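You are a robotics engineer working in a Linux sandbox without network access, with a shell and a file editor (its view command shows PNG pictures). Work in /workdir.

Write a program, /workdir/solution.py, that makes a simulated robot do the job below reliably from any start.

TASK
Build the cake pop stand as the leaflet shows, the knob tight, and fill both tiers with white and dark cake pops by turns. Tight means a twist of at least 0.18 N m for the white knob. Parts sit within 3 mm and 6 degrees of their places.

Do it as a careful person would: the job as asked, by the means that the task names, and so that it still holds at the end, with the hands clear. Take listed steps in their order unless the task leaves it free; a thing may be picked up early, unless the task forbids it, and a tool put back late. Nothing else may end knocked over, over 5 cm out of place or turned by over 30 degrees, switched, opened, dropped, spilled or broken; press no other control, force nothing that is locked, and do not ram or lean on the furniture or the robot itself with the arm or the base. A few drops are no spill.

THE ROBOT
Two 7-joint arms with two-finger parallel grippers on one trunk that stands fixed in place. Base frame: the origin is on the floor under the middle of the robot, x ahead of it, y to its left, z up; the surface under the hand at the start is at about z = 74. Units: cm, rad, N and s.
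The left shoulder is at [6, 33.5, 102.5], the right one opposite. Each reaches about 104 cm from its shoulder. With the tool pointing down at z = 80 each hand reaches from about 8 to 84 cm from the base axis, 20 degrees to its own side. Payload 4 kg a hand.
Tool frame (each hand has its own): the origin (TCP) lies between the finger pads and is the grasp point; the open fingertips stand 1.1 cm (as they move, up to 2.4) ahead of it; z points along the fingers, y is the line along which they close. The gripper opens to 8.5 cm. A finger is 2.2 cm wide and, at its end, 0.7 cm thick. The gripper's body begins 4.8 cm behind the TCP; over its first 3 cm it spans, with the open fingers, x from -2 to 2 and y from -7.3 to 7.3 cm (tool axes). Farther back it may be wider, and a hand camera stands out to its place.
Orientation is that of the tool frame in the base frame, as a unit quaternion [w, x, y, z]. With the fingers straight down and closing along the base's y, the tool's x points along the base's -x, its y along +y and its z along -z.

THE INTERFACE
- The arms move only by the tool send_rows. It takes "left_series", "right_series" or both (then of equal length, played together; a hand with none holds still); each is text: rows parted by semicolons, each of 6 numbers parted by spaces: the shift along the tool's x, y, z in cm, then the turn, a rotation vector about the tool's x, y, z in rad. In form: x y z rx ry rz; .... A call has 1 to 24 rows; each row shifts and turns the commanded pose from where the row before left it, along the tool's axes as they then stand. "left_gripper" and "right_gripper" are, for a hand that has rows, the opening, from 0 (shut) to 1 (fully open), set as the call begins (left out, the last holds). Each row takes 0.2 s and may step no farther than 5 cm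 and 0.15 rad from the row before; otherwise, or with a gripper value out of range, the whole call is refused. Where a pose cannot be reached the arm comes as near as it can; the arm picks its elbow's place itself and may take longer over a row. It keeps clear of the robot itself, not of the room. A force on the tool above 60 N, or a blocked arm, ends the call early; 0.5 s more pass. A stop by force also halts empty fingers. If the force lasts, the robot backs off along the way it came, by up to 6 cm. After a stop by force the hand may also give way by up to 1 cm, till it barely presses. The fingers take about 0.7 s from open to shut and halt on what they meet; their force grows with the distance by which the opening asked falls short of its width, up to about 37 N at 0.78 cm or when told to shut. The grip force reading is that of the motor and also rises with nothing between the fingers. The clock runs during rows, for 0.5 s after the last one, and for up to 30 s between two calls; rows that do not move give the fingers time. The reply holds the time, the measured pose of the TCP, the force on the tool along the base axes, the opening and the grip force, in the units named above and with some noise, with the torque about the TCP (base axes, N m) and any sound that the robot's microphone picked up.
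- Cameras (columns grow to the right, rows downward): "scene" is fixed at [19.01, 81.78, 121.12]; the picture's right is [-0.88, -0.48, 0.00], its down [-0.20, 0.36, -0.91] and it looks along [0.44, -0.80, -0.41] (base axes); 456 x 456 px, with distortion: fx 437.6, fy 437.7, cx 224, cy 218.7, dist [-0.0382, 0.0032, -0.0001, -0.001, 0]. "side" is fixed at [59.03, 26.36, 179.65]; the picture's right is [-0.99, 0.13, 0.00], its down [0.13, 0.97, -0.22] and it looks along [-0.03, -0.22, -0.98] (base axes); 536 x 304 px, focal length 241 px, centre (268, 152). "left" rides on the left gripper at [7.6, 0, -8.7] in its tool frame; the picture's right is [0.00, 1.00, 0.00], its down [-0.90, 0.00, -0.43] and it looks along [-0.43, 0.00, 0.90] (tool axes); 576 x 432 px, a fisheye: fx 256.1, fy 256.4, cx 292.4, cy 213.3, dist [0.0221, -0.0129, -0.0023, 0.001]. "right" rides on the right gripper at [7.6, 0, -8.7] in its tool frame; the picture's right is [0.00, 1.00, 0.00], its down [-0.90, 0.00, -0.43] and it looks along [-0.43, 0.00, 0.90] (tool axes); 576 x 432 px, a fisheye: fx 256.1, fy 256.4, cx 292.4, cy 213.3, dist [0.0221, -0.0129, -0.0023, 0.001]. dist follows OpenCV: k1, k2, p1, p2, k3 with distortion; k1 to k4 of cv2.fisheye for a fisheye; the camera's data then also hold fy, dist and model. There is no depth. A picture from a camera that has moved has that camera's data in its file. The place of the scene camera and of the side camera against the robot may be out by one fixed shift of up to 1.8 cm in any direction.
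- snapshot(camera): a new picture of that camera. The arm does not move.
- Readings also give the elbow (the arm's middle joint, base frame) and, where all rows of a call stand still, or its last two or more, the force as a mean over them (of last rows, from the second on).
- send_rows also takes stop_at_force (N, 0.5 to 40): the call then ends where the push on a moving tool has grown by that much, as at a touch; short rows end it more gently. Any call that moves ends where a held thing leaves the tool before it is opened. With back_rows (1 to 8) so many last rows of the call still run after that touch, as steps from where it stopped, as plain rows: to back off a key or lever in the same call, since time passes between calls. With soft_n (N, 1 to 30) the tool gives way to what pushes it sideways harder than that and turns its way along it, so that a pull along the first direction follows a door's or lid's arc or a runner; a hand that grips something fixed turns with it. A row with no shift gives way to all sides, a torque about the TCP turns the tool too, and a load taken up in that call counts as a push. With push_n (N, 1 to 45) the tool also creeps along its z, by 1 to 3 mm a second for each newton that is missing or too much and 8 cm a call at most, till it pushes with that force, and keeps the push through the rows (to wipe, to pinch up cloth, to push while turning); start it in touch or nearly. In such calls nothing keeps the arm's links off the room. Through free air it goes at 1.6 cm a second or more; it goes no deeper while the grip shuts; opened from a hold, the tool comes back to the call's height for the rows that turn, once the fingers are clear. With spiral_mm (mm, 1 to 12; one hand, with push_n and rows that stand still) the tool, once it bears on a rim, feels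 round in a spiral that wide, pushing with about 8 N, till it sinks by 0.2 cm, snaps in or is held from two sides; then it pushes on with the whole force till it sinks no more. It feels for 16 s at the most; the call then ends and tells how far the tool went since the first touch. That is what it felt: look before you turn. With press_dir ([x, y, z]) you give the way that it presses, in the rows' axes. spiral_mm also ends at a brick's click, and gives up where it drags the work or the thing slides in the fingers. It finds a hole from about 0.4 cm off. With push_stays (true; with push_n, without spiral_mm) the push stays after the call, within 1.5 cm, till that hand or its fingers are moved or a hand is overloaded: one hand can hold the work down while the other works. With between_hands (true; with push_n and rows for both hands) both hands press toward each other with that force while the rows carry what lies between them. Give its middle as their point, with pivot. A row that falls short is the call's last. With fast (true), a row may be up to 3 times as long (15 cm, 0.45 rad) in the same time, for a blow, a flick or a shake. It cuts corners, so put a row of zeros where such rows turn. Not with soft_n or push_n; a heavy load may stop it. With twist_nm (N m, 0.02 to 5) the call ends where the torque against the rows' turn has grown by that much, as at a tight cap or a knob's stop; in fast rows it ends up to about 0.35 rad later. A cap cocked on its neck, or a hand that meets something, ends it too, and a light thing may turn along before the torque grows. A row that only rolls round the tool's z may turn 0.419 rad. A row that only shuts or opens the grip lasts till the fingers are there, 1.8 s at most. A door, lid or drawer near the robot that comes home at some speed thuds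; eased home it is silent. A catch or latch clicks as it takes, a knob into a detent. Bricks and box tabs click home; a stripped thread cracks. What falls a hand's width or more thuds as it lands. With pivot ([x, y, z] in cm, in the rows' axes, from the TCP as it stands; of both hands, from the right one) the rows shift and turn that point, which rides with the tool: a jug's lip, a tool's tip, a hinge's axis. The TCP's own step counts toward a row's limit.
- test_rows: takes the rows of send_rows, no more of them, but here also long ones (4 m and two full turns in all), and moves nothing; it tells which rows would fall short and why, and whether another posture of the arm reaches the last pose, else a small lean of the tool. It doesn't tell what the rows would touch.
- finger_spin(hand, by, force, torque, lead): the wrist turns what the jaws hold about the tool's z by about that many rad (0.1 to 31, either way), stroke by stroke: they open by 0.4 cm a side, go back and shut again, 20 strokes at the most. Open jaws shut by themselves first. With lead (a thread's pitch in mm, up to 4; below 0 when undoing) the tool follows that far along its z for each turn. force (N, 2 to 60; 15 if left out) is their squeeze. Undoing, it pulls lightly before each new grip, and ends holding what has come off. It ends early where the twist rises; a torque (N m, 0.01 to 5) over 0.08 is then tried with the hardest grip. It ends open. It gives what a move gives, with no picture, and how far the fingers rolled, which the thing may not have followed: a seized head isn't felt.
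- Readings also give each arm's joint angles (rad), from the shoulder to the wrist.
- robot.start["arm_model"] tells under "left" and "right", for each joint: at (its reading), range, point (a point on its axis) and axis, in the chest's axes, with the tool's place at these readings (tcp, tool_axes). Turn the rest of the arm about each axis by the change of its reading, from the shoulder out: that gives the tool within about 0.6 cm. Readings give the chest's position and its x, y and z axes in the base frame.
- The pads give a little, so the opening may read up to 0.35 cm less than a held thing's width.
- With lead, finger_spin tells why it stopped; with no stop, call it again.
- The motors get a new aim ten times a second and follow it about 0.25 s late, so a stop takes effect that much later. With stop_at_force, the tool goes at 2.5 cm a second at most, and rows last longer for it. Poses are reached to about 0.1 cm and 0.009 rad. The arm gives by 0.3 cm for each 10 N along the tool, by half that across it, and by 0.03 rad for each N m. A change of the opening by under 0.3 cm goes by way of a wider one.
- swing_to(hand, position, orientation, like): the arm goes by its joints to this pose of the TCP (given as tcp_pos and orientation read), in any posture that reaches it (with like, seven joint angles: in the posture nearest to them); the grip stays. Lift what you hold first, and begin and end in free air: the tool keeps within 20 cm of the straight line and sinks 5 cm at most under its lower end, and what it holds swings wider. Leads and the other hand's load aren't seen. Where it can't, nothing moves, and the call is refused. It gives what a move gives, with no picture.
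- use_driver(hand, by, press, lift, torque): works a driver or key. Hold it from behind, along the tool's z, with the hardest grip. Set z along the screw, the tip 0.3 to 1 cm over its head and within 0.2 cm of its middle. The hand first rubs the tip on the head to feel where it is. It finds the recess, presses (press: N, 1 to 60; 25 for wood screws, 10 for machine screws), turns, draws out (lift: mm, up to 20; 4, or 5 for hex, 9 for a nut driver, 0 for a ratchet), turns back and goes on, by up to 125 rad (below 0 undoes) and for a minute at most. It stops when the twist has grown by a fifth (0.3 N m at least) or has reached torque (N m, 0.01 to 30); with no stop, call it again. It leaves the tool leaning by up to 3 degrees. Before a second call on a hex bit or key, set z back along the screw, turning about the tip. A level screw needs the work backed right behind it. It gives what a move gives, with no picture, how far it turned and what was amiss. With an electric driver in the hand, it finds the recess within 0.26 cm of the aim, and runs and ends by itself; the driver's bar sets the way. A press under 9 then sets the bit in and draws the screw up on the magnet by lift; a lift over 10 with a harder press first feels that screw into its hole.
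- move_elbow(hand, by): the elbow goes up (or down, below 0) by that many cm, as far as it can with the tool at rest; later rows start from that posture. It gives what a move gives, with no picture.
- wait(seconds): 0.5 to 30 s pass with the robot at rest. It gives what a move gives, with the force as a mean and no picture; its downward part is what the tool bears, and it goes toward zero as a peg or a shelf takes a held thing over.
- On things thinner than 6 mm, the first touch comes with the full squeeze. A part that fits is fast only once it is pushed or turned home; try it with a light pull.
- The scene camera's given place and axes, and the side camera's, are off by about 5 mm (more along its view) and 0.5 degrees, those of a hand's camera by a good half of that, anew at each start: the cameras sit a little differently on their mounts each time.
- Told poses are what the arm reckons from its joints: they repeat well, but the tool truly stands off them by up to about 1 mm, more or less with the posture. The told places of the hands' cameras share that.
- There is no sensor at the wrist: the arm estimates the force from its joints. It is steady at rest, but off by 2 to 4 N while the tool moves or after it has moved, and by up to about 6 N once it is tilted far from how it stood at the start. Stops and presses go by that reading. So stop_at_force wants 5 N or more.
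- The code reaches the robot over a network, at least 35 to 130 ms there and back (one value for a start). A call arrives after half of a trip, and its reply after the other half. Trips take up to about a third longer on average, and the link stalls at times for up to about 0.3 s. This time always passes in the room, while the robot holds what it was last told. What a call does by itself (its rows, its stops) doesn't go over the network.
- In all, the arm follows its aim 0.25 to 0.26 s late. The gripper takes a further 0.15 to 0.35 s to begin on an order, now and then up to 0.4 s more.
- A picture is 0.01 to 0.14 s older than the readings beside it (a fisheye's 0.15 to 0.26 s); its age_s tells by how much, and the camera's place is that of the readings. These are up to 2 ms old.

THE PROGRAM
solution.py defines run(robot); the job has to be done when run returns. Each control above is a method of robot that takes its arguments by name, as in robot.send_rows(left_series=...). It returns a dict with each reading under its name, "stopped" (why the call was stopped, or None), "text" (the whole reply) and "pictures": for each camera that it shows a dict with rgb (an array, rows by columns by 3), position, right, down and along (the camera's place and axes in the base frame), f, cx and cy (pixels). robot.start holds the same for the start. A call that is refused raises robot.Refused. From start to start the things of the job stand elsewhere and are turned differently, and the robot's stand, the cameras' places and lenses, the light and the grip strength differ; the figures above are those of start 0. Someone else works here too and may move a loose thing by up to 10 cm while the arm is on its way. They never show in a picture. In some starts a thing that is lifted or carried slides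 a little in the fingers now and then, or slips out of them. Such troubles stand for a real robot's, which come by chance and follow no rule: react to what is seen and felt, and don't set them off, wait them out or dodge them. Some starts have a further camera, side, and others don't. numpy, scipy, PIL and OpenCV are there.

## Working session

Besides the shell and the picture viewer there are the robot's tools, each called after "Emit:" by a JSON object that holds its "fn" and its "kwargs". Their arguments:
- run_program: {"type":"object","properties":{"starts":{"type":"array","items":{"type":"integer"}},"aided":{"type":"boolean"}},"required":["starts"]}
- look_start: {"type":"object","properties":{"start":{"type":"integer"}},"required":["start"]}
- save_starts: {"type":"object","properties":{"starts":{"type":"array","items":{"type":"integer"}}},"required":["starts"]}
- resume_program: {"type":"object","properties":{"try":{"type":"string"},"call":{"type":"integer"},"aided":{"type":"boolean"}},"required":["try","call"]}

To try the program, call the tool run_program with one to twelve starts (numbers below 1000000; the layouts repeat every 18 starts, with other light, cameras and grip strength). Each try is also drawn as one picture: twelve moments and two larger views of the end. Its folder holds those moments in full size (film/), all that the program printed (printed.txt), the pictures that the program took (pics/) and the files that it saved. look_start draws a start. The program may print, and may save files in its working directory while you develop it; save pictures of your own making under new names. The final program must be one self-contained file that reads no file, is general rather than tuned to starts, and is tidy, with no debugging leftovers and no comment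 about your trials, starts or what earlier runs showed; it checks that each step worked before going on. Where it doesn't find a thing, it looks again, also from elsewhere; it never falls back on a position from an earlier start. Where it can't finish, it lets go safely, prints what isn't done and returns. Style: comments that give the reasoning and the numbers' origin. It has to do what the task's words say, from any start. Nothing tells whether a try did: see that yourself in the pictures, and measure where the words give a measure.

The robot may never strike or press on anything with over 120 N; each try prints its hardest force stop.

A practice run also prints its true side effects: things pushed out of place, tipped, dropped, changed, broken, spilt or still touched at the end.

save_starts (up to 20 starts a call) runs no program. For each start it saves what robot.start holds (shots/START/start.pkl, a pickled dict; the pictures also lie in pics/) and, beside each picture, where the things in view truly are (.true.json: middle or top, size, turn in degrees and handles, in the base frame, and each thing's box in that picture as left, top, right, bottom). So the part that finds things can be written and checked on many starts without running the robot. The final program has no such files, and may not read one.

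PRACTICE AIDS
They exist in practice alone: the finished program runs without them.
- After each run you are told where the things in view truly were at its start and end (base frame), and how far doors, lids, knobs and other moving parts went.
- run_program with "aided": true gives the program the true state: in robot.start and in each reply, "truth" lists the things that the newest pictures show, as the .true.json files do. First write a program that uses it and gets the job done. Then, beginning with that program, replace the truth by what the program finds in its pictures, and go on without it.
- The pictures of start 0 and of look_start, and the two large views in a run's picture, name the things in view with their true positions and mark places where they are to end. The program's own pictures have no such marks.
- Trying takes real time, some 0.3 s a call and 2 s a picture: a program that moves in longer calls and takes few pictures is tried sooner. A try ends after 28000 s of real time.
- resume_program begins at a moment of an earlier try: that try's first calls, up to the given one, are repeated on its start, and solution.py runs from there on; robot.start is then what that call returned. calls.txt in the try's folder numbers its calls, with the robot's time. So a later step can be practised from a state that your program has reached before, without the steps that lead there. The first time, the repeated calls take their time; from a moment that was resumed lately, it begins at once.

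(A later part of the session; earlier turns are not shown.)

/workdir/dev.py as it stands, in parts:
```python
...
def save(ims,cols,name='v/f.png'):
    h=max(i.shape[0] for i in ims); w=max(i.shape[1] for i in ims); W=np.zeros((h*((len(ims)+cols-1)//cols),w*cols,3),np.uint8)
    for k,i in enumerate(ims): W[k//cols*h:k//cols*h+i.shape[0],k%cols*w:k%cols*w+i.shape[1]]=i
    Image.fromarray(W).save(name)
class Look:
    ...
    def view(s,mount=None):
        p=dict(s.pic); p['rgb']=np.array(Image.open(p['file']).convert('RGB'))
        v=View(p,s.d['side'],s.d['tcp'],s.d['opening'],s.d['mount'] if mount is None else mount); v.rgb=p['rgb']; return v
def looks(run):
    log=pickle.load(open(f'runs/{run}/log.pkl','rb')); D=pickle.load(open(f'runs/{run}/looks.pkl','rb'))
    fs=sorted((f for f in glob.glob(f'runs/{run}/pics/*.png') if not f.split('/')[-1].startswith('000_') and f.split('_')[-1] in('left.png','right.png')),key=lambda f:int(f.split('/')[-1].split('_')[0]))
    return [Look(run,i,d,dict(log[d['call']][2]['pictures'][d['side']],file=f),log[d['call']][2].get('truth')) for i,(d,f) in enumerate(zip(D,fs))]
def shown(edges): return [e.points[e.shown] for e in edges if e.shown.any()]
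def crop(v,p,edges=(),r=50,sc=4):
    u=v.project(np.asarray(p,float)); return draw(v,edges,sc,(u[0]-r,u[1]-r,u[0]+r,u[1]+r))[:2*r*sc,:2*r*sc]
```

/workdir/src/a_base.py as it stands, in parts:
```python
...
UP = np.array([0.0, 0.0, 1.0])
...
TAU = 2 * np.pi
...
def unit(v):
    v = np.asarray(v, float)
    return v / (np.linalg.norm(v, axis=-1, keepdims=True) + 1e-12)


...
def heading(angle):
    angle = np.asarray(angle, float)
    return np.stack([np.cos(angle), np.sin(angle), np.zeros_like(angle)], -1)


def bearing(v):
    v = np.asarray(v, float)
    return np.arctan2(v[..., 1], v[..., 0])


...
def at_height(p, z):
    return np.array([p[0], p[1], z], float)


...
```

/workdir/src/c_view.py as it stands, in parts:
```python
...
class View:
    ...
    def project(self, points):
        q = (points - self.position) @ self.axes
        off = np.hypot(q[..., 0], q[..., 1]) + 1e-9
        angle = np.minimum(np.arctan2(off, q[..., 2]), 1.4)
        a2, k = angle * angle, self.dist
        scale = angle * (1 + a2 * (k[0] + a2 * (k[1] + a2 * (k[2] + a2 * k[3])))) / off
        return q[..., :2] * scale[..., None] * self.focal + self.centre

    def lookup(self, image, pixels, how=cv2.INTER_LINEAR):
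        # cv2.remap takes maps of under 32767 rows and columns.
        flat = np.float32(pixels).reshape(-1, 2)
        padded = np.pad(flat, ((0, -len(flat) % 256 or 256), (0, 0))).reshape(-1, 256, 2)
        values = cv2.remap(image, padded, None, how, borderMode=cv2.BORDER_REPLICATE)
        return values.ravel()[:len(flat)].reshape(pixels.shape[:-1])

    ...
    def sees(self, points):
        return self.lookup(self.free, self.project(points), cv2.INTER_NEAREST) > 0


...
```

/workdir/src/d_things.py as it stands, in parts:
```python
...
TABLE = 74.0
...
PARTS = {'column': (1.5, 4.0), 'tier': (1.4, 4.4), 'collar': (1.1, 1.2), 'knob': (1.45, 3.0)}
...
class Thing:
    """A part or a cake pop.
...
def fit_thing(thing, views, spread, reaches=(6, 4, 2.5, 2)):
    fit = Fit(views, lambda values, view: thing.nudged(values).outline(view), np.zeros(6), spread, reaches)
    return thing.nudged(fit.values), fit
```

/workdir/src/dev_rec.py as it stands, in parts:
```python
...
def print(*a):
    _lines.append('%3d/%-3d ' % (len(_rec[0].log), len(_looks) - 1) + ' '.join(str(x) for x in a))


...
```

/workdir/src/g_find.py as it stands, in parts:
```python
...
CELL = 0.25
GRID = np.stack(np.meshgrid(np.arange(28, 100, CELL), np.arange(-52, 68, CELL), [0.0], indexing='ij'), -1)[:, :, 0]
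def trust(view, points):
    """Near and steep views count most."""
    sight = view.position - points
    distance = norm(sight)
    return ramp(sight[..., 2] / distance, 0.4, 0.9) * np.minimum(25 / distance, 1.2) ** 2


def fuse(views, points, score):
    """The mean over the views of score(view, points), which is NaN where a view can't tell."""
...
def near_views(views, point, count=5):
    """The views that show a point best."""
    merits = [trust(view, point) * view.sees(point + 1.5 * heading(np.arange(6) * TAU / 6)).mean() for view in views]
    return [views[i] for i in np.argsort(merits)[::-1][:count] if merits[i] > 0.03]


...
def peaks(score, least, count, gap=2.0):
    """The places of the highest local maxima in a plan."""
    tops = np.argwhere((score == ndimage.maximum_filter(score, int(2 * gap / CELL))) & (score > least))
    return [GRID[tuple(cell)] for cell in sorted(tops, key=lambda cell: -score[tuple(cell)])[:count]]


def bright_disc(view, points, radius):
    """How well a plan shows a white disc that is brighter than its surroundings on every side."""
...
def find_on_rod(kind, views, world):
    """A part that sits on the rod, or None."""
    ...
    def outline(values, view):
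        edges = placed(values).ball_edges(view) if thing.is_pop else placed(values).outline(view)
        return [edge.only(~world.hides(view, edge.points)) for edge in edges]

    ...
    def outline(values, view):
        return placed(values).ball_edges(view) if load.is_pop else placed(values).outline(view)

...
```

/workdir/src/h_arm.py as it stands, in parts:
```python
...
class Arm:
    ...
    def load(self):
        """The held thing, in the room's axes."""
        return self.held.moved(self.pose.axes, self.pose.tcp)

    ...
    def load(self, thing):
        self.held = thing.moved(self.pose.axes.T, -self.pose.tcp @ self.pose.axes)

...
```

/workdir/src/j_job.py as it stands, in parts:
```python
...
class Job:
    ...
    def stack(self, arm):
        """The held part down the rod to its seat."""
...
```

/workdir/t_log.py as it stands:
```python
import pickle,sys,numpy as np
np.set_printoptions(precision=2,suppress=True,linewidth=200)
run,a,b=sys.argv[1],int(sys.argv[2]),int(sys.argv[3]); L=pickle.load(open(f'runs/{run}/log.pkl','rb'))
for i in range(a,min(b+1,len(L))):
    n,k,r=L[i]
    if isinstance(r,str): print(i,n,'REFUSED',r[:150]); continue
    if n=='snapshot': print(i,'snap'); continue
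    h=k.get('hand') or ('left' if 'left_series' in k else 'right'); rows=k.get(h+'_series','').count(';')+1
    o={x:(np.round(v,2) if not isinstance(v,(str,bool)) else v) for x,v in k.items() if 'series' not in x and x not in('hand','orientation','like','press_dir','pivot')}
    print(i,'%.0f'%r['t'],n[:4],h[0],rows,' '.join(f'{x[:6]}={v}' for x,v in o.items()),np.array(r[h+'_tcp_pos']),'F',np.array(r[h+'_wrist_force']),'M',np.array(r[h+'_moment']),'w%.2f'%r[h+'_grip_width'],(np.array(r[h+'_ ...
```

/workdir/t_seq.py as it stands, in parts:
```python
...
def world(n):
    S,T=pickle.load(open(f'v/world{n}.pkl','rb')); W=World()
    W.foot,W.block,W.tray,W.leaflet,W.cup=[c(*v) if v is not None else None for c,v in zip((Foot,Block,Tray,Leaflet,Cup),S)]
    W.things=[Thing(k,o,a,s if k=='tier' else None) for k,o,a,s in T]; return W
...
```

```bash
cd /workdir && cat > t_txt.py <<'EOF'
import pickle,sys,re
run=sys.argv[1]; L=pickle.load(open(f'runs/{run}/log.pkl','rb'))
for i in map(int,sys.argv[2:]):
    n,k,r=L[i]
    print(i,n,'|',r['stopped'],'|',[l[:300] for l in r['text'].split('\n') if not re.match(r'(left|right)_|t:|chest',l)], [k for k in r if not re.match('left_|right_',k)])
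EOF
python3 t_txt.py 019_start79 54 55 57; python3 t_txt.py 019_start83 91 159; python3 t_txt.py 019_start86 122;  python3 t_log.py 019_start83 89 93 | cut -c1-250; python3 t_log.py 019_start83 149 163 | cut -c1-250; python3 t_log.py 019_start86 112 126 | cut -c1-250
```

```text
54 send_rows | stopped in row 9 (left hand): the force on the tool changed by as much as was asked; the commanded pose now lies on the row's line, as far along as the tool got | ["left joints allow a turn about the tool's z of: [5.76, -1.92]", "stopped in row 9 (left hand): the force on the tool changed by as much as was asked; the commanded pose now lies on the row's line, as far along as the tool got"] ['stopped', 'text', 't', "left joints allow a turn about the tool's z of", 'chest position', 'chest axes', 'stopped in row 9 (left hand)', 'pictures', 'wall']
55 send_rows | None | ["left joints allow a turn about the tool's z of: [2.618, -3.665]"] ['stopped', 'text', 't', "left joints allow a turn about the tool's z of", 'chest position', 'chest axes', 'pictures', 'wall']
57 send_rows | None | ["left joints allow a turn about the tool's z of: [2.618, -3.665]", 'heard: thud'] ['stopped', 'text', 't', "left joints allow a turn about the tool's z of", 'chest position', 'chest axes', 'heard', 'pictures', 'wall']
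91 send_rows | stopped in row 6 (left hand): the held thing left the tool; the commanded pose is now the measured one | ["left joints allow a turn about the tool's z of: [3.84, -3.316]", 'stopped in row 6 (left hand): the held thing left the tool; the commanded pose is now the measured one'] ['stopped', 'text', 't', "left joints allow a turn about the tool's z of", 'chest position', 'chest axes', 'stopped in row 6 (left hand)', 'pictures', 'wall']
159 send_rows | None | ["right joints allow a turn about the tool's z of: [3.84, -2.094]"] ['stopped', 'text', 't', "right joints allow a turn about the tool's z of", 'chest position', 'chest axes', 'pictures', 'wall']
122 send_rows | None | ["right joints allow a turn about the tool's z of: [2.443, -6.109]"] ['stopped', 'text', 't', "right joints allow a turn about the tool's z of", 'chest position', 'chest axes', 'pictures', 'wall']
89 160 send l 4 stop_a=9.0 [66.86 30.06 77.23] F [-0.4  2.7 -0.3] M [-0.28 -0.12  0.16] w4.03  
90 161 send l 2 left_g=0.0 [66.85 30.07 77.21] F [-1.1  2.2  0.3] M [-0.15 -0.22  0.18] w2.20  
91 163 send l 6  [66.82 30.08 79.71] F [-0.6  2.5 -0.9] M [-0.19 -0.23  0.06] w0.00  stopped in row 6 (left hand): the held thing left the tool; the comman
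92 168 send l 18  [ 40.    51.02 104.99] F [-1.9  1.5  1. ] M [-0.07 -0.4   0.01] w0.00  
93 170 send l 2 left_g=1.0 [ 40.    51.02 105.02] F [0.1 1.4 0.7] M [-0.23 -0.08  0.07] w8.48  
149 267 send l 2 left_g=0.0 [72.82 31.09 77.41] F [0.4 3.4 0.6] M [-0.42 -0.18  0.06] w2.84  
150 269 send l 6  [72.84 31.02 79.92] F [-0.1  1.5 -1.1] M [-0.05 -0.06  0.16] w2.84  
151 273 send l 18  [ 39.92  50.88 105.01] F [ 0.2 -1.5 -0.1] M [0.3  0.15 0.  ] w2.84  
152 275 send r 2 right_=0.0 [ 39.99 -51.1  104.75] F [ 1.5  1.6 -1.8] M [-0.12  0.25  0.03] w0.00  
153 281 send r 24  [47.26 -0.34 93.34] F [ 1.1  2.9 -2.6] M [-0.33 -0.07 -0.21] w0.00  
154 284 send r 12  [48.88 10.86 83.33] F [1.  4.7 0.3] M [-0.43  0.15 -0.3 ] w0.00  
155 286 send r 8  [53.11 10.93 80.02] F [-0.4  1.8 -0.3] M [-0.12  0.03 -0.1 ] w0.00  
156 288 send r 8 stop_a=6 [53.2  11.   79.25] F [ 0.2  2.9 -0.4] M [-0.29  0.1  -0.2 ] w0.00  stopped in row 8 (right hand): the force on the tool changed by as muc
157 290 send r 6 push_n=25 push_s=True [53.43 11.23 79.2 ] F [-1.1 -1.5 26.2] M [-0.24  0.32  0.02] w0.00  
158 293 send l 19  [53.44 26.54 98.53] F [-0.9  1.8 -0.6] M [-0.22 -0.33  0.21] w0.00  stopped in row 10 (left hand): the held thing left the tool; the comma
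159 296 send r 14  [48.97 10.97 83.76] F [ 2.9  1.4 -0.8] M [-0.12  0.32 -0.09] w0.00  
160 302 send r 24  [ 43.09 -31.43 100.56] F [ 0.5  2.9 -1.7] M [-0.38  0.08 -0.2 ] w0.00  
161 305 send r 12  [ 40.29 -51.16 104.87] F [ 2.   1.2 -1.4] M [-0.12  0.34  0.04] w0.00  
162 308 send l 11  [ 39.93  51.2  105.05] F [-1.3  0.7 -0.9] M [ 0.01 -0.41  0.09] w0.00  
163 310 send l 2 left_g=1.0 [ 39.93  51.2  105.03] F [-1.9  0.3 -0.5] M [-0.05 -0.49  0.09] w8.48  
112 202 send l 2 left_g=0.0 [68.38 25.65 77.41] F [-0.1  1.1  1.1] M [-0.35 -0.01  0.14] w2.84  
113 204 send l 6  [68.39 25.7  79.89] F [-0.7 -0.3  0. ] M [-0.08 -0.21 -0.06] w2.84  
114 208 send l 18  [ 39.92  51.1  104.9 ] F [-0.3 -0.8 -0.8] M [ 0.29 -0.3   0.05] w2.84  
115 210 send r 2 right_=0.0 [ 40.04 -51.04 105.08] F [ 0.1 -0.4  0.3] M [ 0.16  0.04 -0.02] w0.00  
116 216 send r 24  [50.94 -7.43 83.46] F [0.9 0.  0.3] M [0.01 0.06 0.02] w0.00  
117 216 send r 2  [50.96 -7.43 83.52] F [ 1.2 -0.5  0. ] M [-0.03  0.02  0.05] w0.00  
118 219 send r 8  [52.04 -3.28 80.03] F [ 1.4 -0.9  0.8] M [-0.1  -0.03  0.03] w0.00  
119 221 send r 8 stop_a=6 [52.07 -3.3  79.25] F [ 1.3 -0.3  0.3] M [-0.15  0.1   0.05] w0.00  stopped in row 8 (right hand): the force on the tool changed by as muc
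120 223 send r 6 push_n=25 push_s=True [52.08 -3.31 79.23] F [-5.9 -7.3 25.8] M [0.08 0.   0.08] w0.00  
121 226 send l 19  [50.22 17.99 97.24] F [-1.3 -4.   0.1] M [ 0.63 -0.06 -0.03] w0.00  stopped in row 12 (left hand): the held thing left the tool; the comma
122 229 send r 14  [51.   -7.37 84.26] F [0.6 0.6 0.3] M [-0.06 -0.05 -0.06] w0.00  
123 235 send r 24  [ 40.04 -51.06 105.13] F [1.7 0.6 0.3] M [0.02 0.24 0.  ] w0.00  
124 236 send r 2  [ 40.05 -51.01 105.12] F [ 1.4 -0.7  0.4] M [ 0.2   0.18 -0.04] w0.00  
125 239 send l 13  [ 39.8   51.4  105.12] F [-1.1  0.9  0.2] M [-0.06 -0.22  0.09] w0.00  
126 241 send l 2 left_g=1.0 [ 39.8   51.4  105.13] F [-0.5  1.5  0.2] M [-0.24 -0.19 -0.02] w8.48  
```

```bash
cd /workdir && cat t_knob.py; for s in 76 77 78 80 81 82 84 85 87; do echo $s; grep -h "   spin\|squeeze\|twists\|knob height" runs/019_start$s/dev.txt | cut -c9-170; done
```

```text
"""True knob angle from engagement, after each call of the tightening."""
import pickle,sys,numpy as np
for run in sys.argv[1:]:
    L=pickle.load(open(f'runs/{run}/log.pkl','rb')); cur={}; y0=None; out=[]; last=None; grip=0
    for i,(n,k,r) in enumerate(L):
        if not isinstance(r,dict): continue
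        if y0 is None and 'pivot' in k and 'knob' in cur: y0=cur['knob']-cur['foot']; i0=i
        for t in r.get('truth') or []:
            for key in('knob','foot'):
                if key in t['name']: cur[key]=t['yaw']
        if y0 is not None:
            h=k.get('hand') or ('left' if 'left_series' in k else 'right')
            if r.get(h+'_grip_width',0)>2 and k.get(h+'_gripper')==0: grip=max(grip,r[h+'_grasp_force'])
            a=(y0-(cur['knob']-cur['foot'])+180)%360-180
            if n=='finger_spin' and r['stopped']: out.append('S')
            if 'S' in out and a!=last: out.append('%d:%d'%(i,2160+a)); last=a
    print(run[-2:],'grip %.0f'%grip,' '.join(out[:24]))
76
   spin None 2.285
   spin None 1.772
   spin the twist at the wrist rose to the torque asked for -0.857
   knob height -0.06
   squeeze 25.6 0.0
   twists [0.23 0.28 0.3  0.2 ]
77
   spin None 2.253
   spin None 1.761
   spin the twist at the wrist rose to the torque asked for 0.059
   knob height -0.01
   squeeze 28.9 0.0
   twists [0.29 0.18 0.23 0.25 0.35]
78
   spin None 2.367
   spin None 1.854
   spin the twist at the wrist rose to the torque asked for 0.225
   knob height 0.07
   squeeze 35.7 2.1408403361344535
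   twists [0.17 0.18 0.11 0.16 0.14 0.15 0.14 0.12 0.23 0.13 0.16 0.17]
80
   spin None 2.295
   spin None 1.812
   spin None 1.316
   spin the twist at the wrist rose to the torque asked for 0.567
   knob height -0.03
   squeeze 27.0 0.0
   twists [0.13 0.19 0.2  0.21 0.21 0.24 0.19 0.24 0.21 0.15 0.22 0.16]
81
   spin None 2.229
   spin None 1.756
   spin the twist at the wrist rose to the torque asked for 0.428
   knob height 0.11
   squeeze 40.1 2.2575561097256855
   twists [0.16 0.18 0.21 0.15 0.16 0.25 0.16 0.11 0.08 0.22 0.1  0.21]
82
   spin None 2.227
   spin None 1.754
   spin the twist at the wrist rose to the torque asked for -0.857
   knob height -0.02
   squeeze 38.9 2.1983547557840613
   twists [0.2  0.06 0.15 0.03 0.12 0.14 0.14 0.02 0.19 0.08 0.11 0.14]
84
   spin None 2.197
   spin None 1.705
   spin the twist at the wrist rose to the torque asked for 0.044
   knob height -0.03
   squeeze 42.6 2.2940845070422533
   twists [0.12 0.15 0.11 0.14 0.2  0.15 0.2  0.14 0.16 0.09 0.14 0.2 ]
85
   spin None 2.278
   spin None 1.791
   spin the twist at the wrist rose to the torque asked for 0.054
   knob height -0.06
   squeeze 44.0 2.2727272727272725
   twists [0.13 0.07 0.15 0.15 0.11 0.08 0.18 0.14 0.14 0.16 0.13 0.08]
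87
   spin None -2.44
   spin None -1.932
   spin the twist at the wrist rose to the torque asked for -0.218
   knob height -0.10
   squeeze 29.9 0.0
   twists [0.12 0.2  0.23 0.23 0.26 0.25 0.15 0.21 0.1  0.28 0.04 0.08]
```

```bash
cd /workdir && python3 t_knob.py 018_start63 018_start64 018_start68 018_start72; for s in 63 64 68 72; do grep -h "squeeze\|twists" runs/018_start$s/dev.txt | cut -c9-170; done; cat > t_wr.py <<'EOF'
import pickle,sys,numpy as np
np.set_printoptions(precision=2,suppress=True,linewidth=200)
from scipy.spatial.transform import Rotation
for run in sys.argv[1:]:
    L=pickle.load(open(f'runs/{run}/log.pkl','rb')); on=False; G=[];W=[]; sp=[]
    for i,(n,k,r) in enumerate(L):
        if not isinstance(r,dict): continue
        h=k.get('hand') or ('left' if 'left_series' in k else 'right')
        if n=='finger_spin': on=True; sp=[l for l in r['text'].split('\n') if not l.startswith(('left','right','t:','chest'))]; 
        if n=='snapshot' and on: break
        if on and k.get(h+'_series','').startswith('0.00000 0.00000 0.00000 0.00000 0.00000 0.30000') and r[h+'_grip_width']<3.3: G.append(r[h+'_grasp_force']); W.append(r[h+'_grip_width'])
    print(run,np.array(G[:8]),np.array(W[:8]),sp)
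EOF
python3 t_wr.py 018_start{63,64,68,72} 019_start{76,77,78,80,81,82,84,85,87} | cut -c1-400
```

```text
63 grip 27 S 161:2173 196:2176 199:2177 211:2178 220:2179 232:2180 241:2181 253:2182 261:2183 267:2182 273:2183 281:2184
64 grip 27 S 144:2174 179:2177 182:2178 188:2179 202:2180 206:2181 214:2182 231:2183 245:2184 259:2185
68 grip 20 S 176:2168 214:2169 225:2170 233:2171 242:2172 254:2173 264:2174 277:2175 289:2176
72 grip 26 S 143:2171 178:2174 180:2175 186:2176 194:2177 202:2178 213:2179 222:2180 235:2181 250:2182
   squeeze 27.2 0.0
   twists [0.2  0.16 0.17 0.16 0.21 0.22 0.28 0.22 0.22 0.19 0.17 0.18]
   squeeze 26.6 0.0
   twists [0.28 0.22 0.22 0.25 0.22 0.19 0.27 0.24 0.23 0.2  0.25 0.22]
   squeeze 19.9 0.0
   twists [0.05 0.19 0.13 0.08 0.16 0.26 0.17 0.18 0.23 0.14 0.25 0.16]
   squeeze 25.5 0.0
   twists [0.15 0.19 0.16 0.15 0.2  0.22 0.04 0.22 0.11 0.14 0.2  0.03]
018_start63 [27.  26.6 26.6 27.  26.7 27.1 26.5 26.7] [2.83 2.83 2.89 2.89 2.83 2.89 2.89 2.89] ['fingers rolled: 11.31', 'strokes: 6', 'stopped: the twist at the wrist rose to the torque asked for']
018_start64 [26.1 26.8 26.8 26.6 26.6 26.9 26.8 26.5] [2.83 2.83 2.83 2.83 2.83 2.83 2.83 2.89] ['fingers rolled: 11.327', 'strokes: 7', 'stopped: the twist at the wrist rose to the torque asked for']
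018_start68 [19.7 19.8 19.8 20.  20.7 19.6 19.9 19. ] [2.87 2.87 2.87 2.87 2.87 2.87 2.87 2.87] ['fingers rolled: 11.292', 'strokes: 6', 'stopped: it turns too hard, or the strokes slip, at about 0.27 N m']
018_start72 [26.1 26.1 25.9 25.8 25.4 25.1 25.6 25.8] [2.85 2.85 2.85 2.85 2.85 2.85 2.85 2.85] ['fingers rolled: 11.327', 'strokes: 6', 'stopped: the twist at the wrist rose to the torque asked for']
019_start76 [25.8 26.2 26.3 25.9 25.9 25.8 25.9 26.1] [2.85 2.85 2.85 2.85 2.85 2.85 2.85 2.85] ['fingers rolled: 11.327', 'strokes: 7', 'stopped: the twist at the wrist rose to the torque asked for']
019_start77 [29.3 28.8 29.1 29.  28.9 29.3 28.6 29.2] [2.89 2.89 2.85 2.85 2.89 2.85 2.85 2.85] ['fingers rolled: 11.327', 'strokes: 6', 'stopped: the twist at the wrist rose to the torque asked for']
019_start78 [21.3 21.2 21.1 21.3 21.6 21.9 21.1 21.2] [2.84 2.84 2.84 2.84 2.84 2.84 2.84 2.84] ['fingers rolled: 11.537', 'strokes: 6', 'stopped: the twist at the wrist rose to the torque asked for']
019_start80 [26.7 26.6 26.8 27.1 26.6 26.7 26.9 26.9] [2.84 2.84 2.84 2.84 2.84 2.84 2.84 2.84] ['fingers rolled: 2.147', 'strokes: 4', 'stopped: the twist at the wrist rose to the torque asked for']
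019_start81 [23.4 22.9 23.5 23.  24.  24.2 24.2 24.3] [2.88 2.88 2.88 2.88 2.88 2.88 2.88 2.88] ['fingers rolled: 11.554', 'strokes: 7', 'stopped: the twist at the wrist rose to the torque asked for']
019_start82 [23.  23.  23.  23.3 22.9 23.5 23.  22.7] [2.84 2.84 2.84 2.84 2.84 2.84 2.84 2.84] ['fingers rolled: 11.327', 'strokes: 7', 'stopped: the twist at the wrist rose to the torque asked for']
019_start84 [24.9 24.6 24.1 25.  25.4 24.5 24.9 24.4] [2.88 2.88 2.88 2.85 2.88 2.88 2.85 2.85] ['fingers rolled: 11.327', 'strokes: 6', 'stopped: the twist at the wrist rose to the torque asked for']
019_start85 [21.  21.7 21.6 22.  21.2 21.4 21.6 21.5] [2.84 2.84 2.84 2.84 2.84 2.84 2.84 2.84] ['fingers rolled: 11.327', 'strokes: 6', 'stopped: the twist at the wrist rose to the torque asked for']
019_start87 [29.4 29.6 29.5 29.4 29.7 30.  29.9 30. ] [2.89 2.89 2.89 2.83 2.89 2.83 2.83 2.83] ['fingers rolled: 11.397', 'strokes: 6', 'stopped: the twist at the wrist rose to the torque asked for']
```

```bash
cd /workdir && cat > t_a.py <<'EOF'
from dev import *
ims=[]
for run,a,b,p in (('019_start83',46,57,[61.6,53.8,75.4]),('019_start83',60,71,[61.7,54.2,75.4]),('019_start86',32,43,[36.5,23.9,75.4]),('019_start86',59,70,[36.2,24,75.4])):
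    L=looks(run); V=[l.view() for l in L[a:b+1]]; p=np.array(p)
    near=near_views(V,p,4); print(len(near),[round(float(trust(v,p)),2) for v in near])
    row=[crop(v,p,r=45,sc=3) for v in near]; row+=[row[0]*0]*(4-len(row))
    ims+=row+[crop(L[b+1].view() if b+1<len(L) else V[0],p,r=67,sc=2)]
save(ims,5)
EOF
python3 t_a.py
```

```text
4 [0.42, 0.38, 0.09, 0.08]
4 [0.41, 0.37, 0.09, 0.08]
4 [0.43, 0.39, 0.12, 0.4]
4 [0.42, 0.39, 0.12, 0.36]
```

View /workdir/v/f.png

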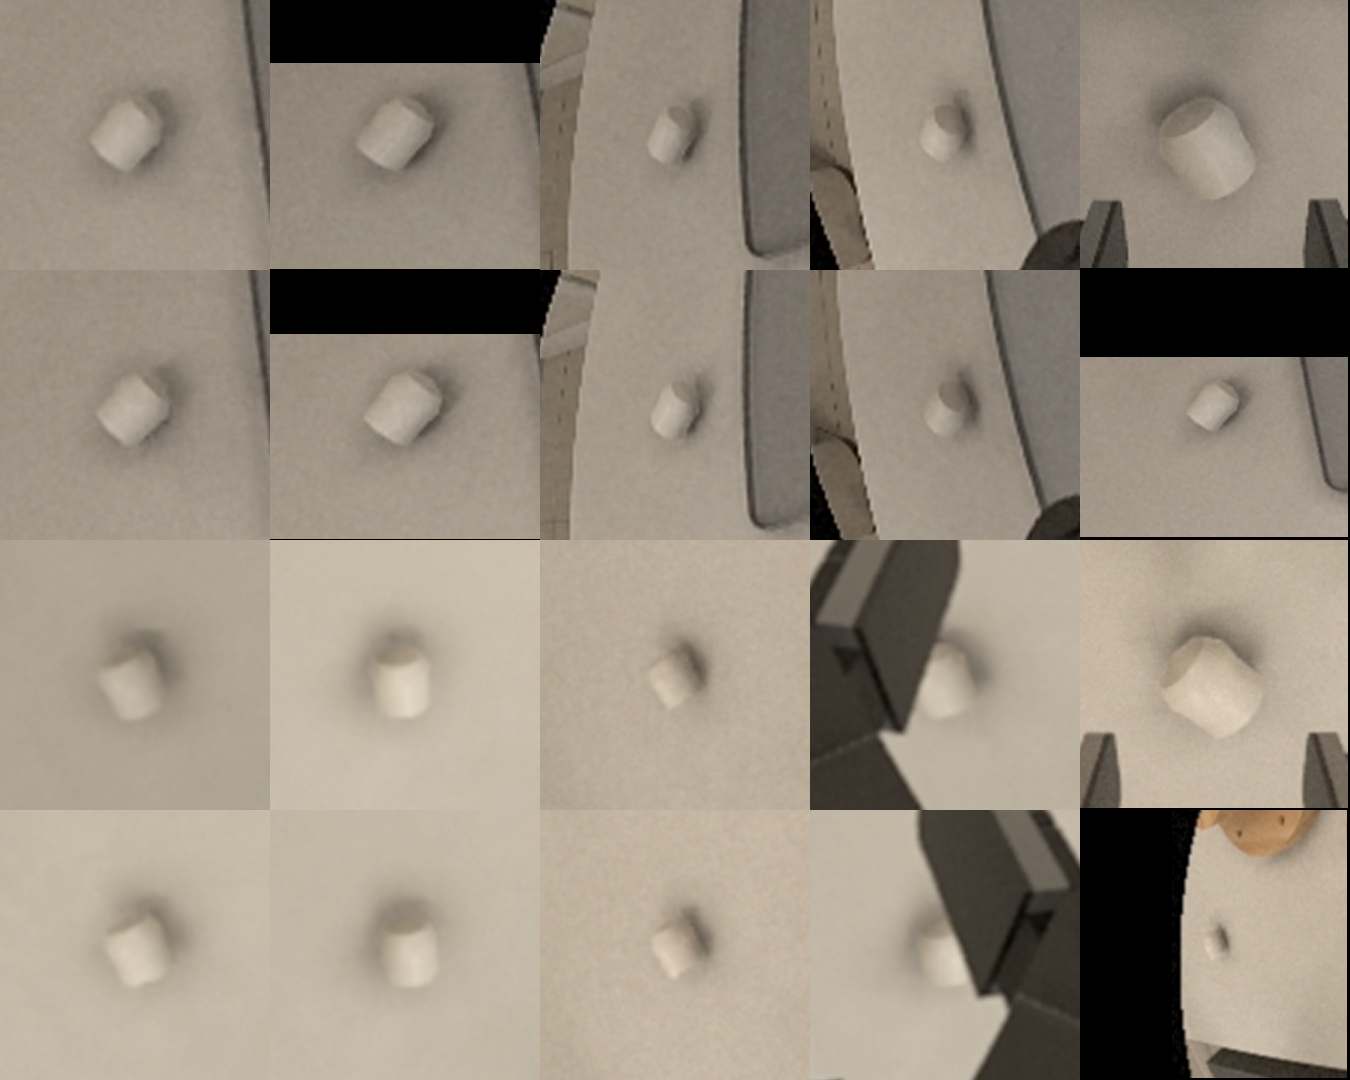

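```bash
cd /workdir && cat > t_a.py <<'EOF'
from dev import *
ims=[]
def stretch(im):
    im=im.astype(float); lo,hi=np.percentile(im,[1,99.8]); return np.uint8(np.clip((im-lo)/(hi-lo),0,1)*255)
for run,I,p in (('019_start83',(58,59),[61.6,53.8,75.4]),('019_start86',(44,45,58),[36.5,23.9,75.4])):
    L=looks(run)
    for i in I: ims.append(stretch(crop(L[i].view(),p,r=50,sc=4)))
L=looks('019_start86'); ims.append(stretch(crop(L[31].view(),[68.3,25.7,76],r=50,sc=4)))
save(ims,3)
EOF
python3 t_a.py
```

```text
(no output)
```

View /workdir/v/f.png

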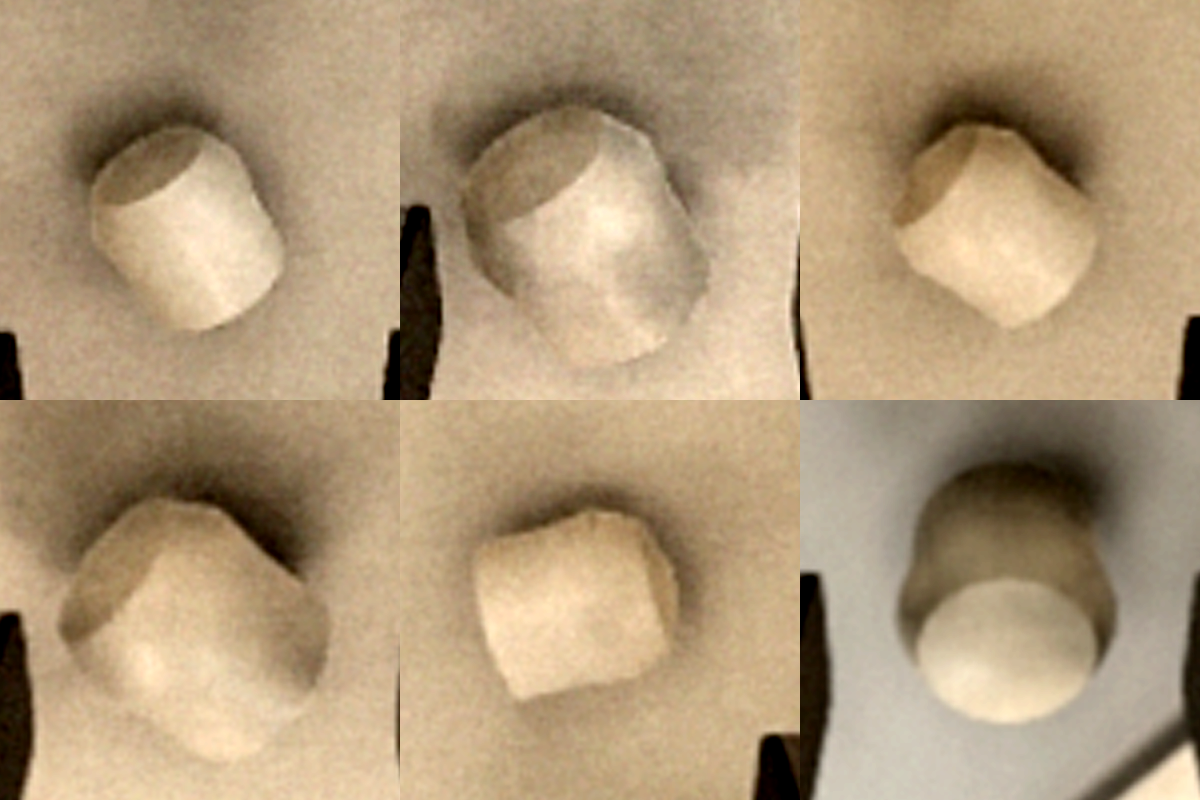

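```bash
cd /workdir && cat > t_a.py <<'EOF'
from dev import *
def lying(kind,place,yaw,floor):
    r,l=PARTS[kind]; axis=unit(heading(yaw)-0.115*UP*(kind=='knob'))
    return Thing(kind,at_height(place,floor+(1.38 if kind=='knob' else r))-axis*l/2,axis)
ims=[]
for run,a,b,p,close in (('019_start83',46,57,[61.6,53.8,75.4],(58,59)),('019_start83',60,71,[61.7,54.2,75.4],()),('019_start86',32,43,[36.5,23.9,75.4],(44,45)),('019_start86',46,57,[36.2,24,75.4],(58,))):
    L=looks(run); V=[l.view() for l in L[a:b+1]]; p=np.array(p); w=L[b].world
    for z in (1.5,2.2,3.2):
        m=fuse(V,GRID+(TABLE+z)*UP,lambda v,pts:bright_disc(v,pts,1.2))
        pk=peaks(m,0.1,6); print(run,z,[(tuple(q[:2]),round(float(m[tuple(np.int32((q[:2]-GRID[0,0,:2])/CELL+.5))]),2)) for q in pk])
    for name,near in [('survey',near_views(V,p))]+[(str(i),[L[i].view()]) for i in close]:
        t0=time.time(); res=[]
        for g in [lying('knob',p,y,TABLE) for y in np.arange(12)*TAU/12]+[Thing('knob',at_height(p,77)),Thing('knob',at_height(p,74),UP)]:
            t,f=fit_thing(g,near,[0.4,0.4,1e-3,1e-3,1e-3,0.25 if abs(g.axis[2])<.5 else 1e-3]); res.append((f.support,t,f))
        res.sort(key=lambda r:-r[0])
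        print('  ',name,'%.1fs'%(time.time()-t0),[('%.2f'%s,int(np.degrees(bearing(t.axis))) if abs(t.axis[2])<.5 else int(t.axis[2]*1.1),f.seen) for s,t,f in res[:6]])
        ims.append(crop(near[0],p,shown(res[0][1].outline(near[0])),r=40,sc=4))
save(ims,5)
EOF
python3 t_a.py
```

```text
019_start83 1.5 [((np.float64(61.75), np.float64(54.75)), 0.83), ((np.float64(78.5), np.float64(30.0)), 0.51), ((np.float64(80.5), np.float64(-1.0)), 0.5), ((np.float64(81.75), np.float64(26.25)), 0.45), ((np.float64(81.5), np.float64(18.25)), 0.45), ((np.float64(80.75), np.float64(5.75)), 0.44)]
019_start83 2.2 [((np.float64(61.5), np.float64(54.25)), 0.86), ((np.float64(81.25), np.float64(25.5)), 0.55), ((np.float64(80.5), np.float64(-1.25)), 0.54), ((np.float64(80.75), np.float64(5.75)), 0.5), ((np.float64(81.25), np.float64(18.75)), 0.49), ((np.float64(56.0), np.float64(-24.25)), 0.42)]
019_start83 3.2 [((np.float64(61.25), np.float64(53.5)), 0.84), ((np.float64(80.5), np.float64(-1.5)), 0.49), ((np.float64(80.75), np.float64(5.75)), 0.49), ((np.float64(81.5), np.float64(26.25)), 0.45), ((np.float64(81.25), np.float64(17.75)), 0.4), ((np.float64(87.0), np.float64(21.75)), 0.39)]
   survey 1.6s [('0.86', 129, 189), ('0.83', 132, 191), ('0.64', -38, 202), ('0.56', -112, 239), ('0.54', -89, 240), ('0.53', 81, 190)]
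   58 0.4s [('0.62', 125, 48), ('0.58', 13, 47), ('0.58', 29, 47), ('0.53', -152, 36), ('0.53', 171, 47), ('0.50', -117, 60)]
   59 0.4s [('0.47', -154, 34), ('0.43', 179, 48), ('0.42', 6, 36), ('0.42', 120, 47), ('0.41', -59, 59), ('0.41', -1, 47)]
019_start83 1.5 [((np.float64(61.25), np.float64(54.5)), 0.84), ((np.float64(78.5), np.float64(30.25)), 0.51), ((np.float64(80.75), np.float64(-1.5)), 0.47), ((np.float64(81.5), np.float64(18.25)), 0.46), ((np.float64(81.75), np.float64(26.25)), 0.46), ((np.float64(80.75), np.float64(5.75)), 0.43)]
019_start83 2.2 [((np.float64(61.0), np.float64(54.25)), 0.87), ((np.float64(80.5), np.float64(-1.25)), 0.54), ((np.float64(81.25), np.float64(25.5)), 0.54), ((np.float64(80.75), np.float64(5.75)), 0.5), ((np.float64(81.25), np.float64(18.75)), 0.49), ((np.float64(78.0), np.float64(32.0)), 0.4)]
019_start83 3.2 [((np.float64(61.25), np.float64(53.5)), 0.84), ((np.float64(80.75), np.float64(6.0)), 0.51), ((np.float64(80.5), np.float64(-1.75)), 0.51), ((np.float64(81.5), np.float64(26.25)), 0.48), ((np.float64(81.25), np.float64(18.0)), 0.43), ((np.float64(98.0), np.float64(48.25)), 0.38)]
   survey 1.5s [('0.85', 128, 190), ('0.84', 129, 189), ('0.83', 131, 190), ('0.69', -49, 213), ('0.64', -39, 201), ('0.59', -118, 238)]
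019_start86 1.5 [((np.float64(35.75), np.float64(24.25)), 0.81), ((np.float64(74.5), np.float64(25.25)), 0.48), ((np.float64(75.25), np.float64(7.5)), 0.46), ((np.float64(91.0), np.float64(33.25)), 0.44), ((np.float64(50.5), np.float64(-13.0)), 0.43), ((np.float64(75.25), np.float64(21.75)), 0.43)]
019_start86 2.2 [((np.float64(36.0), np.float64(24.25)), 0.86), ((np.float64(75.25), np.float64(8.0)), 0.52), ((np.float64(74.5), np.float64(27.25)), 0.49), ((np.float64(75.25), np.float64(21.75)), 0.46), ((np.float64(75.75), np.float64(1.25)), 0.45), ((np.float64(79.75), np.float64(25.0)), 0.42)]
019_start86 3.2 [((np.float64(36.5), np.float64(24.0)), 0.75), ((np.float64(89.5), np.float64(34.5)), 0.49), ((np.float64(75.75), np.float64(9.0)), 0.49), ((np.float64(76.0), np.float64(29.25)), 0.48), ((np.float64(76.0), np.float64(1.0)), 0.46), ((np.float64(76.0), np.float64(21.0)), 0.44)]
   survey 1.9s [('0.76', -165, 163), ('0.76', -162, 160), ('0.53', 13, 184), ('0.51', -51, 204), ('0.51', -124, 169), ('0.50', 146, 168)]
   44 0.4s [('0.78', -164, 47), ('0.59', 179, 48), ('0.53', 40, 34), ('0.53', 120, 47), ('0.51', 152, 47), ('0.51', -60, 60)]
   45 0.4s [('0.75', -161, 48), ('0.59', 59, 47), ('0.44', 149, 47), ('0.44', 89, 48), ('0.42', 173, 47), ('0.40', 4, 59)]
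019_start86 1.5 [((np.float64(35.5), np.float64(24.0)), 0.81), ((np.float64(74.5), np.float64(25.25)), 0.51), ((np.float64(75.25), np.float64(7.5)), 0.47), ((np.float64(73.0), np.float64(37.0)), 0.45), ((np.float64(90.75), np.float64(33.0)), 0.44), ((np.float64(75.5), np.float64(29.25)), 0.43)]
019_start86 2.2 [((np.float64(36.0), np.float64(24.0)), 0.86), ((np.float64(75.25), np.float64(8.0)), 0.48), ((np.float64(75.75), np.float64(29.25)), 0.46), ((np.float64(75.25), np.float64(21.75)), 0.46), ((np.float64(75.75), np.float64(1.25)), 0.44), ((np.float64(50.5), np.float64(-12.5)), 0.4)]
019_start86 3.2 [((np.float64(36.25), np.float64(23.75)), 0.75), ((np.float64(75.75), np.float64(9.0)), 0.5), ((np.float64(76.0), np.float64(29.25)), 0.48), ((np.float64(75.75), np.float64(1.25)), 0.45), ((np.float64(89.25), np.float64(34.25)), 0.45), ((np.float64(76.0), np.float64(21.0)), 0.44)]
   survey 1.8s [('0.77', -161, 166), ('0.76', -162, 167), ('0.53', 112, 177), ('0.53', 18, 188), ('0.51', 157, 165), ('0.50', -63, 204)]
   58 0.4s [('0.84', -156, 47), ('0.66', -167, 47), ('0.53', 9, 35), ('0.47', -65, 48), ('0.47', -128, 47), ('0.46', 122, 59)]
```

View /workdir/v/f.png

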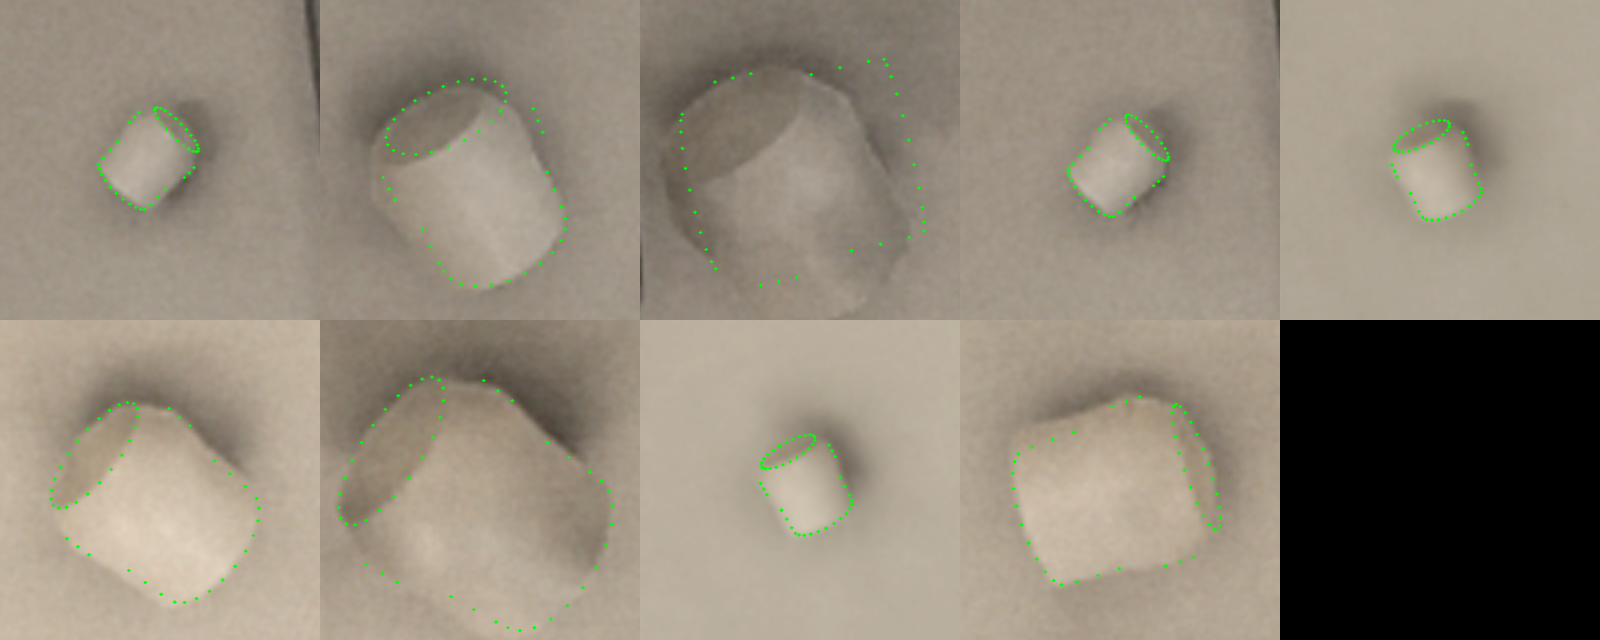

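```bash
cd /workdir && cat > t_a.py <<'EOF'
from dev import *
ims=[]
G=np.stack(np.meshgrid(np.arange(10,110,.4),np.arange(-70,110,.4),[TABLE],indexing='ij'),-1)[:,:,0]
for run in ('019_start79','019_start86','019_start77','019_start80'):
    L=looks(run); V=[l.view() for l in L[:14] if l.caller.startswith('lookout')]
    tot=0;W=0
    for v in V:
        px=v.project(G); ok=v.sees(G); w=(trust(v,G)+1e-3)**2*ok
        tot=tot+np.stack([v.lookup(np.float32(v.rgb[...,c]),px) for c in range(3)],-1)*w[...,None]; W=W+w
    im=np.uint8(tot/(W[...,None]+1e-12))
    for x in (28,98): im[int((x-10)/.4),::4]=(255,0,0)
    for y in (-52,68): im[::4,int((y+70)/.4)]=(255,0,0)
    ims.append(im[::-1,::-1])
save(ims,2)
import builtins
for run in ('019_start87','019_start76','019_start84','019_start80','019_start82','019_start85'):
    L=looks(run); idx=[l.i for l in L if l.caller.startswith('lookout') and 'knob' in l.world.built]
    blk=[i for i in idx if i<idx[0]+16]; w=L[blk[-1]].world
    if blk[-1]+1<len(L): w.foot=L[blk[-1]+1].world.foot
    V=[L[i].view() for i in blk if (i-blk[0])%8<6]; print(run,len(V),end=''); find_on_rod('knob',V,w)
EOF
python3 t_a.py; grep -h "on rod" runs/01[5-9]*/dev.txt | awk '{print $4, $NF}' | sort | uniq | awk '{a[$1]=a[$1]" "$2} END{for(k in a) print k,a[k]}'
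```

```text
019_start87 12   on rod knob [ 0.04 -0.05 -0.19  0.    0.    0.  ] 237 0.89
019_start76 12   on rod knob [ 0.   -0.03 -0.14 -0.    0.   -0.  ] 204 0.86
019_start84 12   on rod knob [-0.05  0.01 -0.06 -0.    0.   -0.  ] 142 0.82
019_start80 12   on rod knob [ 0.05 -0.15 -0.23 -0.   -0.    0.  ] 191 0.70
019_start82 12   on rod knob [ 0.01  0.04 -0.15 -0.    0.    0.  ] 203 0.70
019_start85 12   on rod knob [-0.04  0.03 -0.15 -0.    0.   -0.  ] 96 0.70
column  0.11 0.14 0.16 0.17 0.19 0.21 0.23 0.24 0.25 0.26 0.27 0.28 0.29 0.30 0.31 0.32 0.33 0.35 0.36 0.38 0.98
tier  0.75 0.77 0.84
knob  0.42 0.44 0.45 0.47 0.86
collar  0.00 0.04 0.11 0.13 0.19
```

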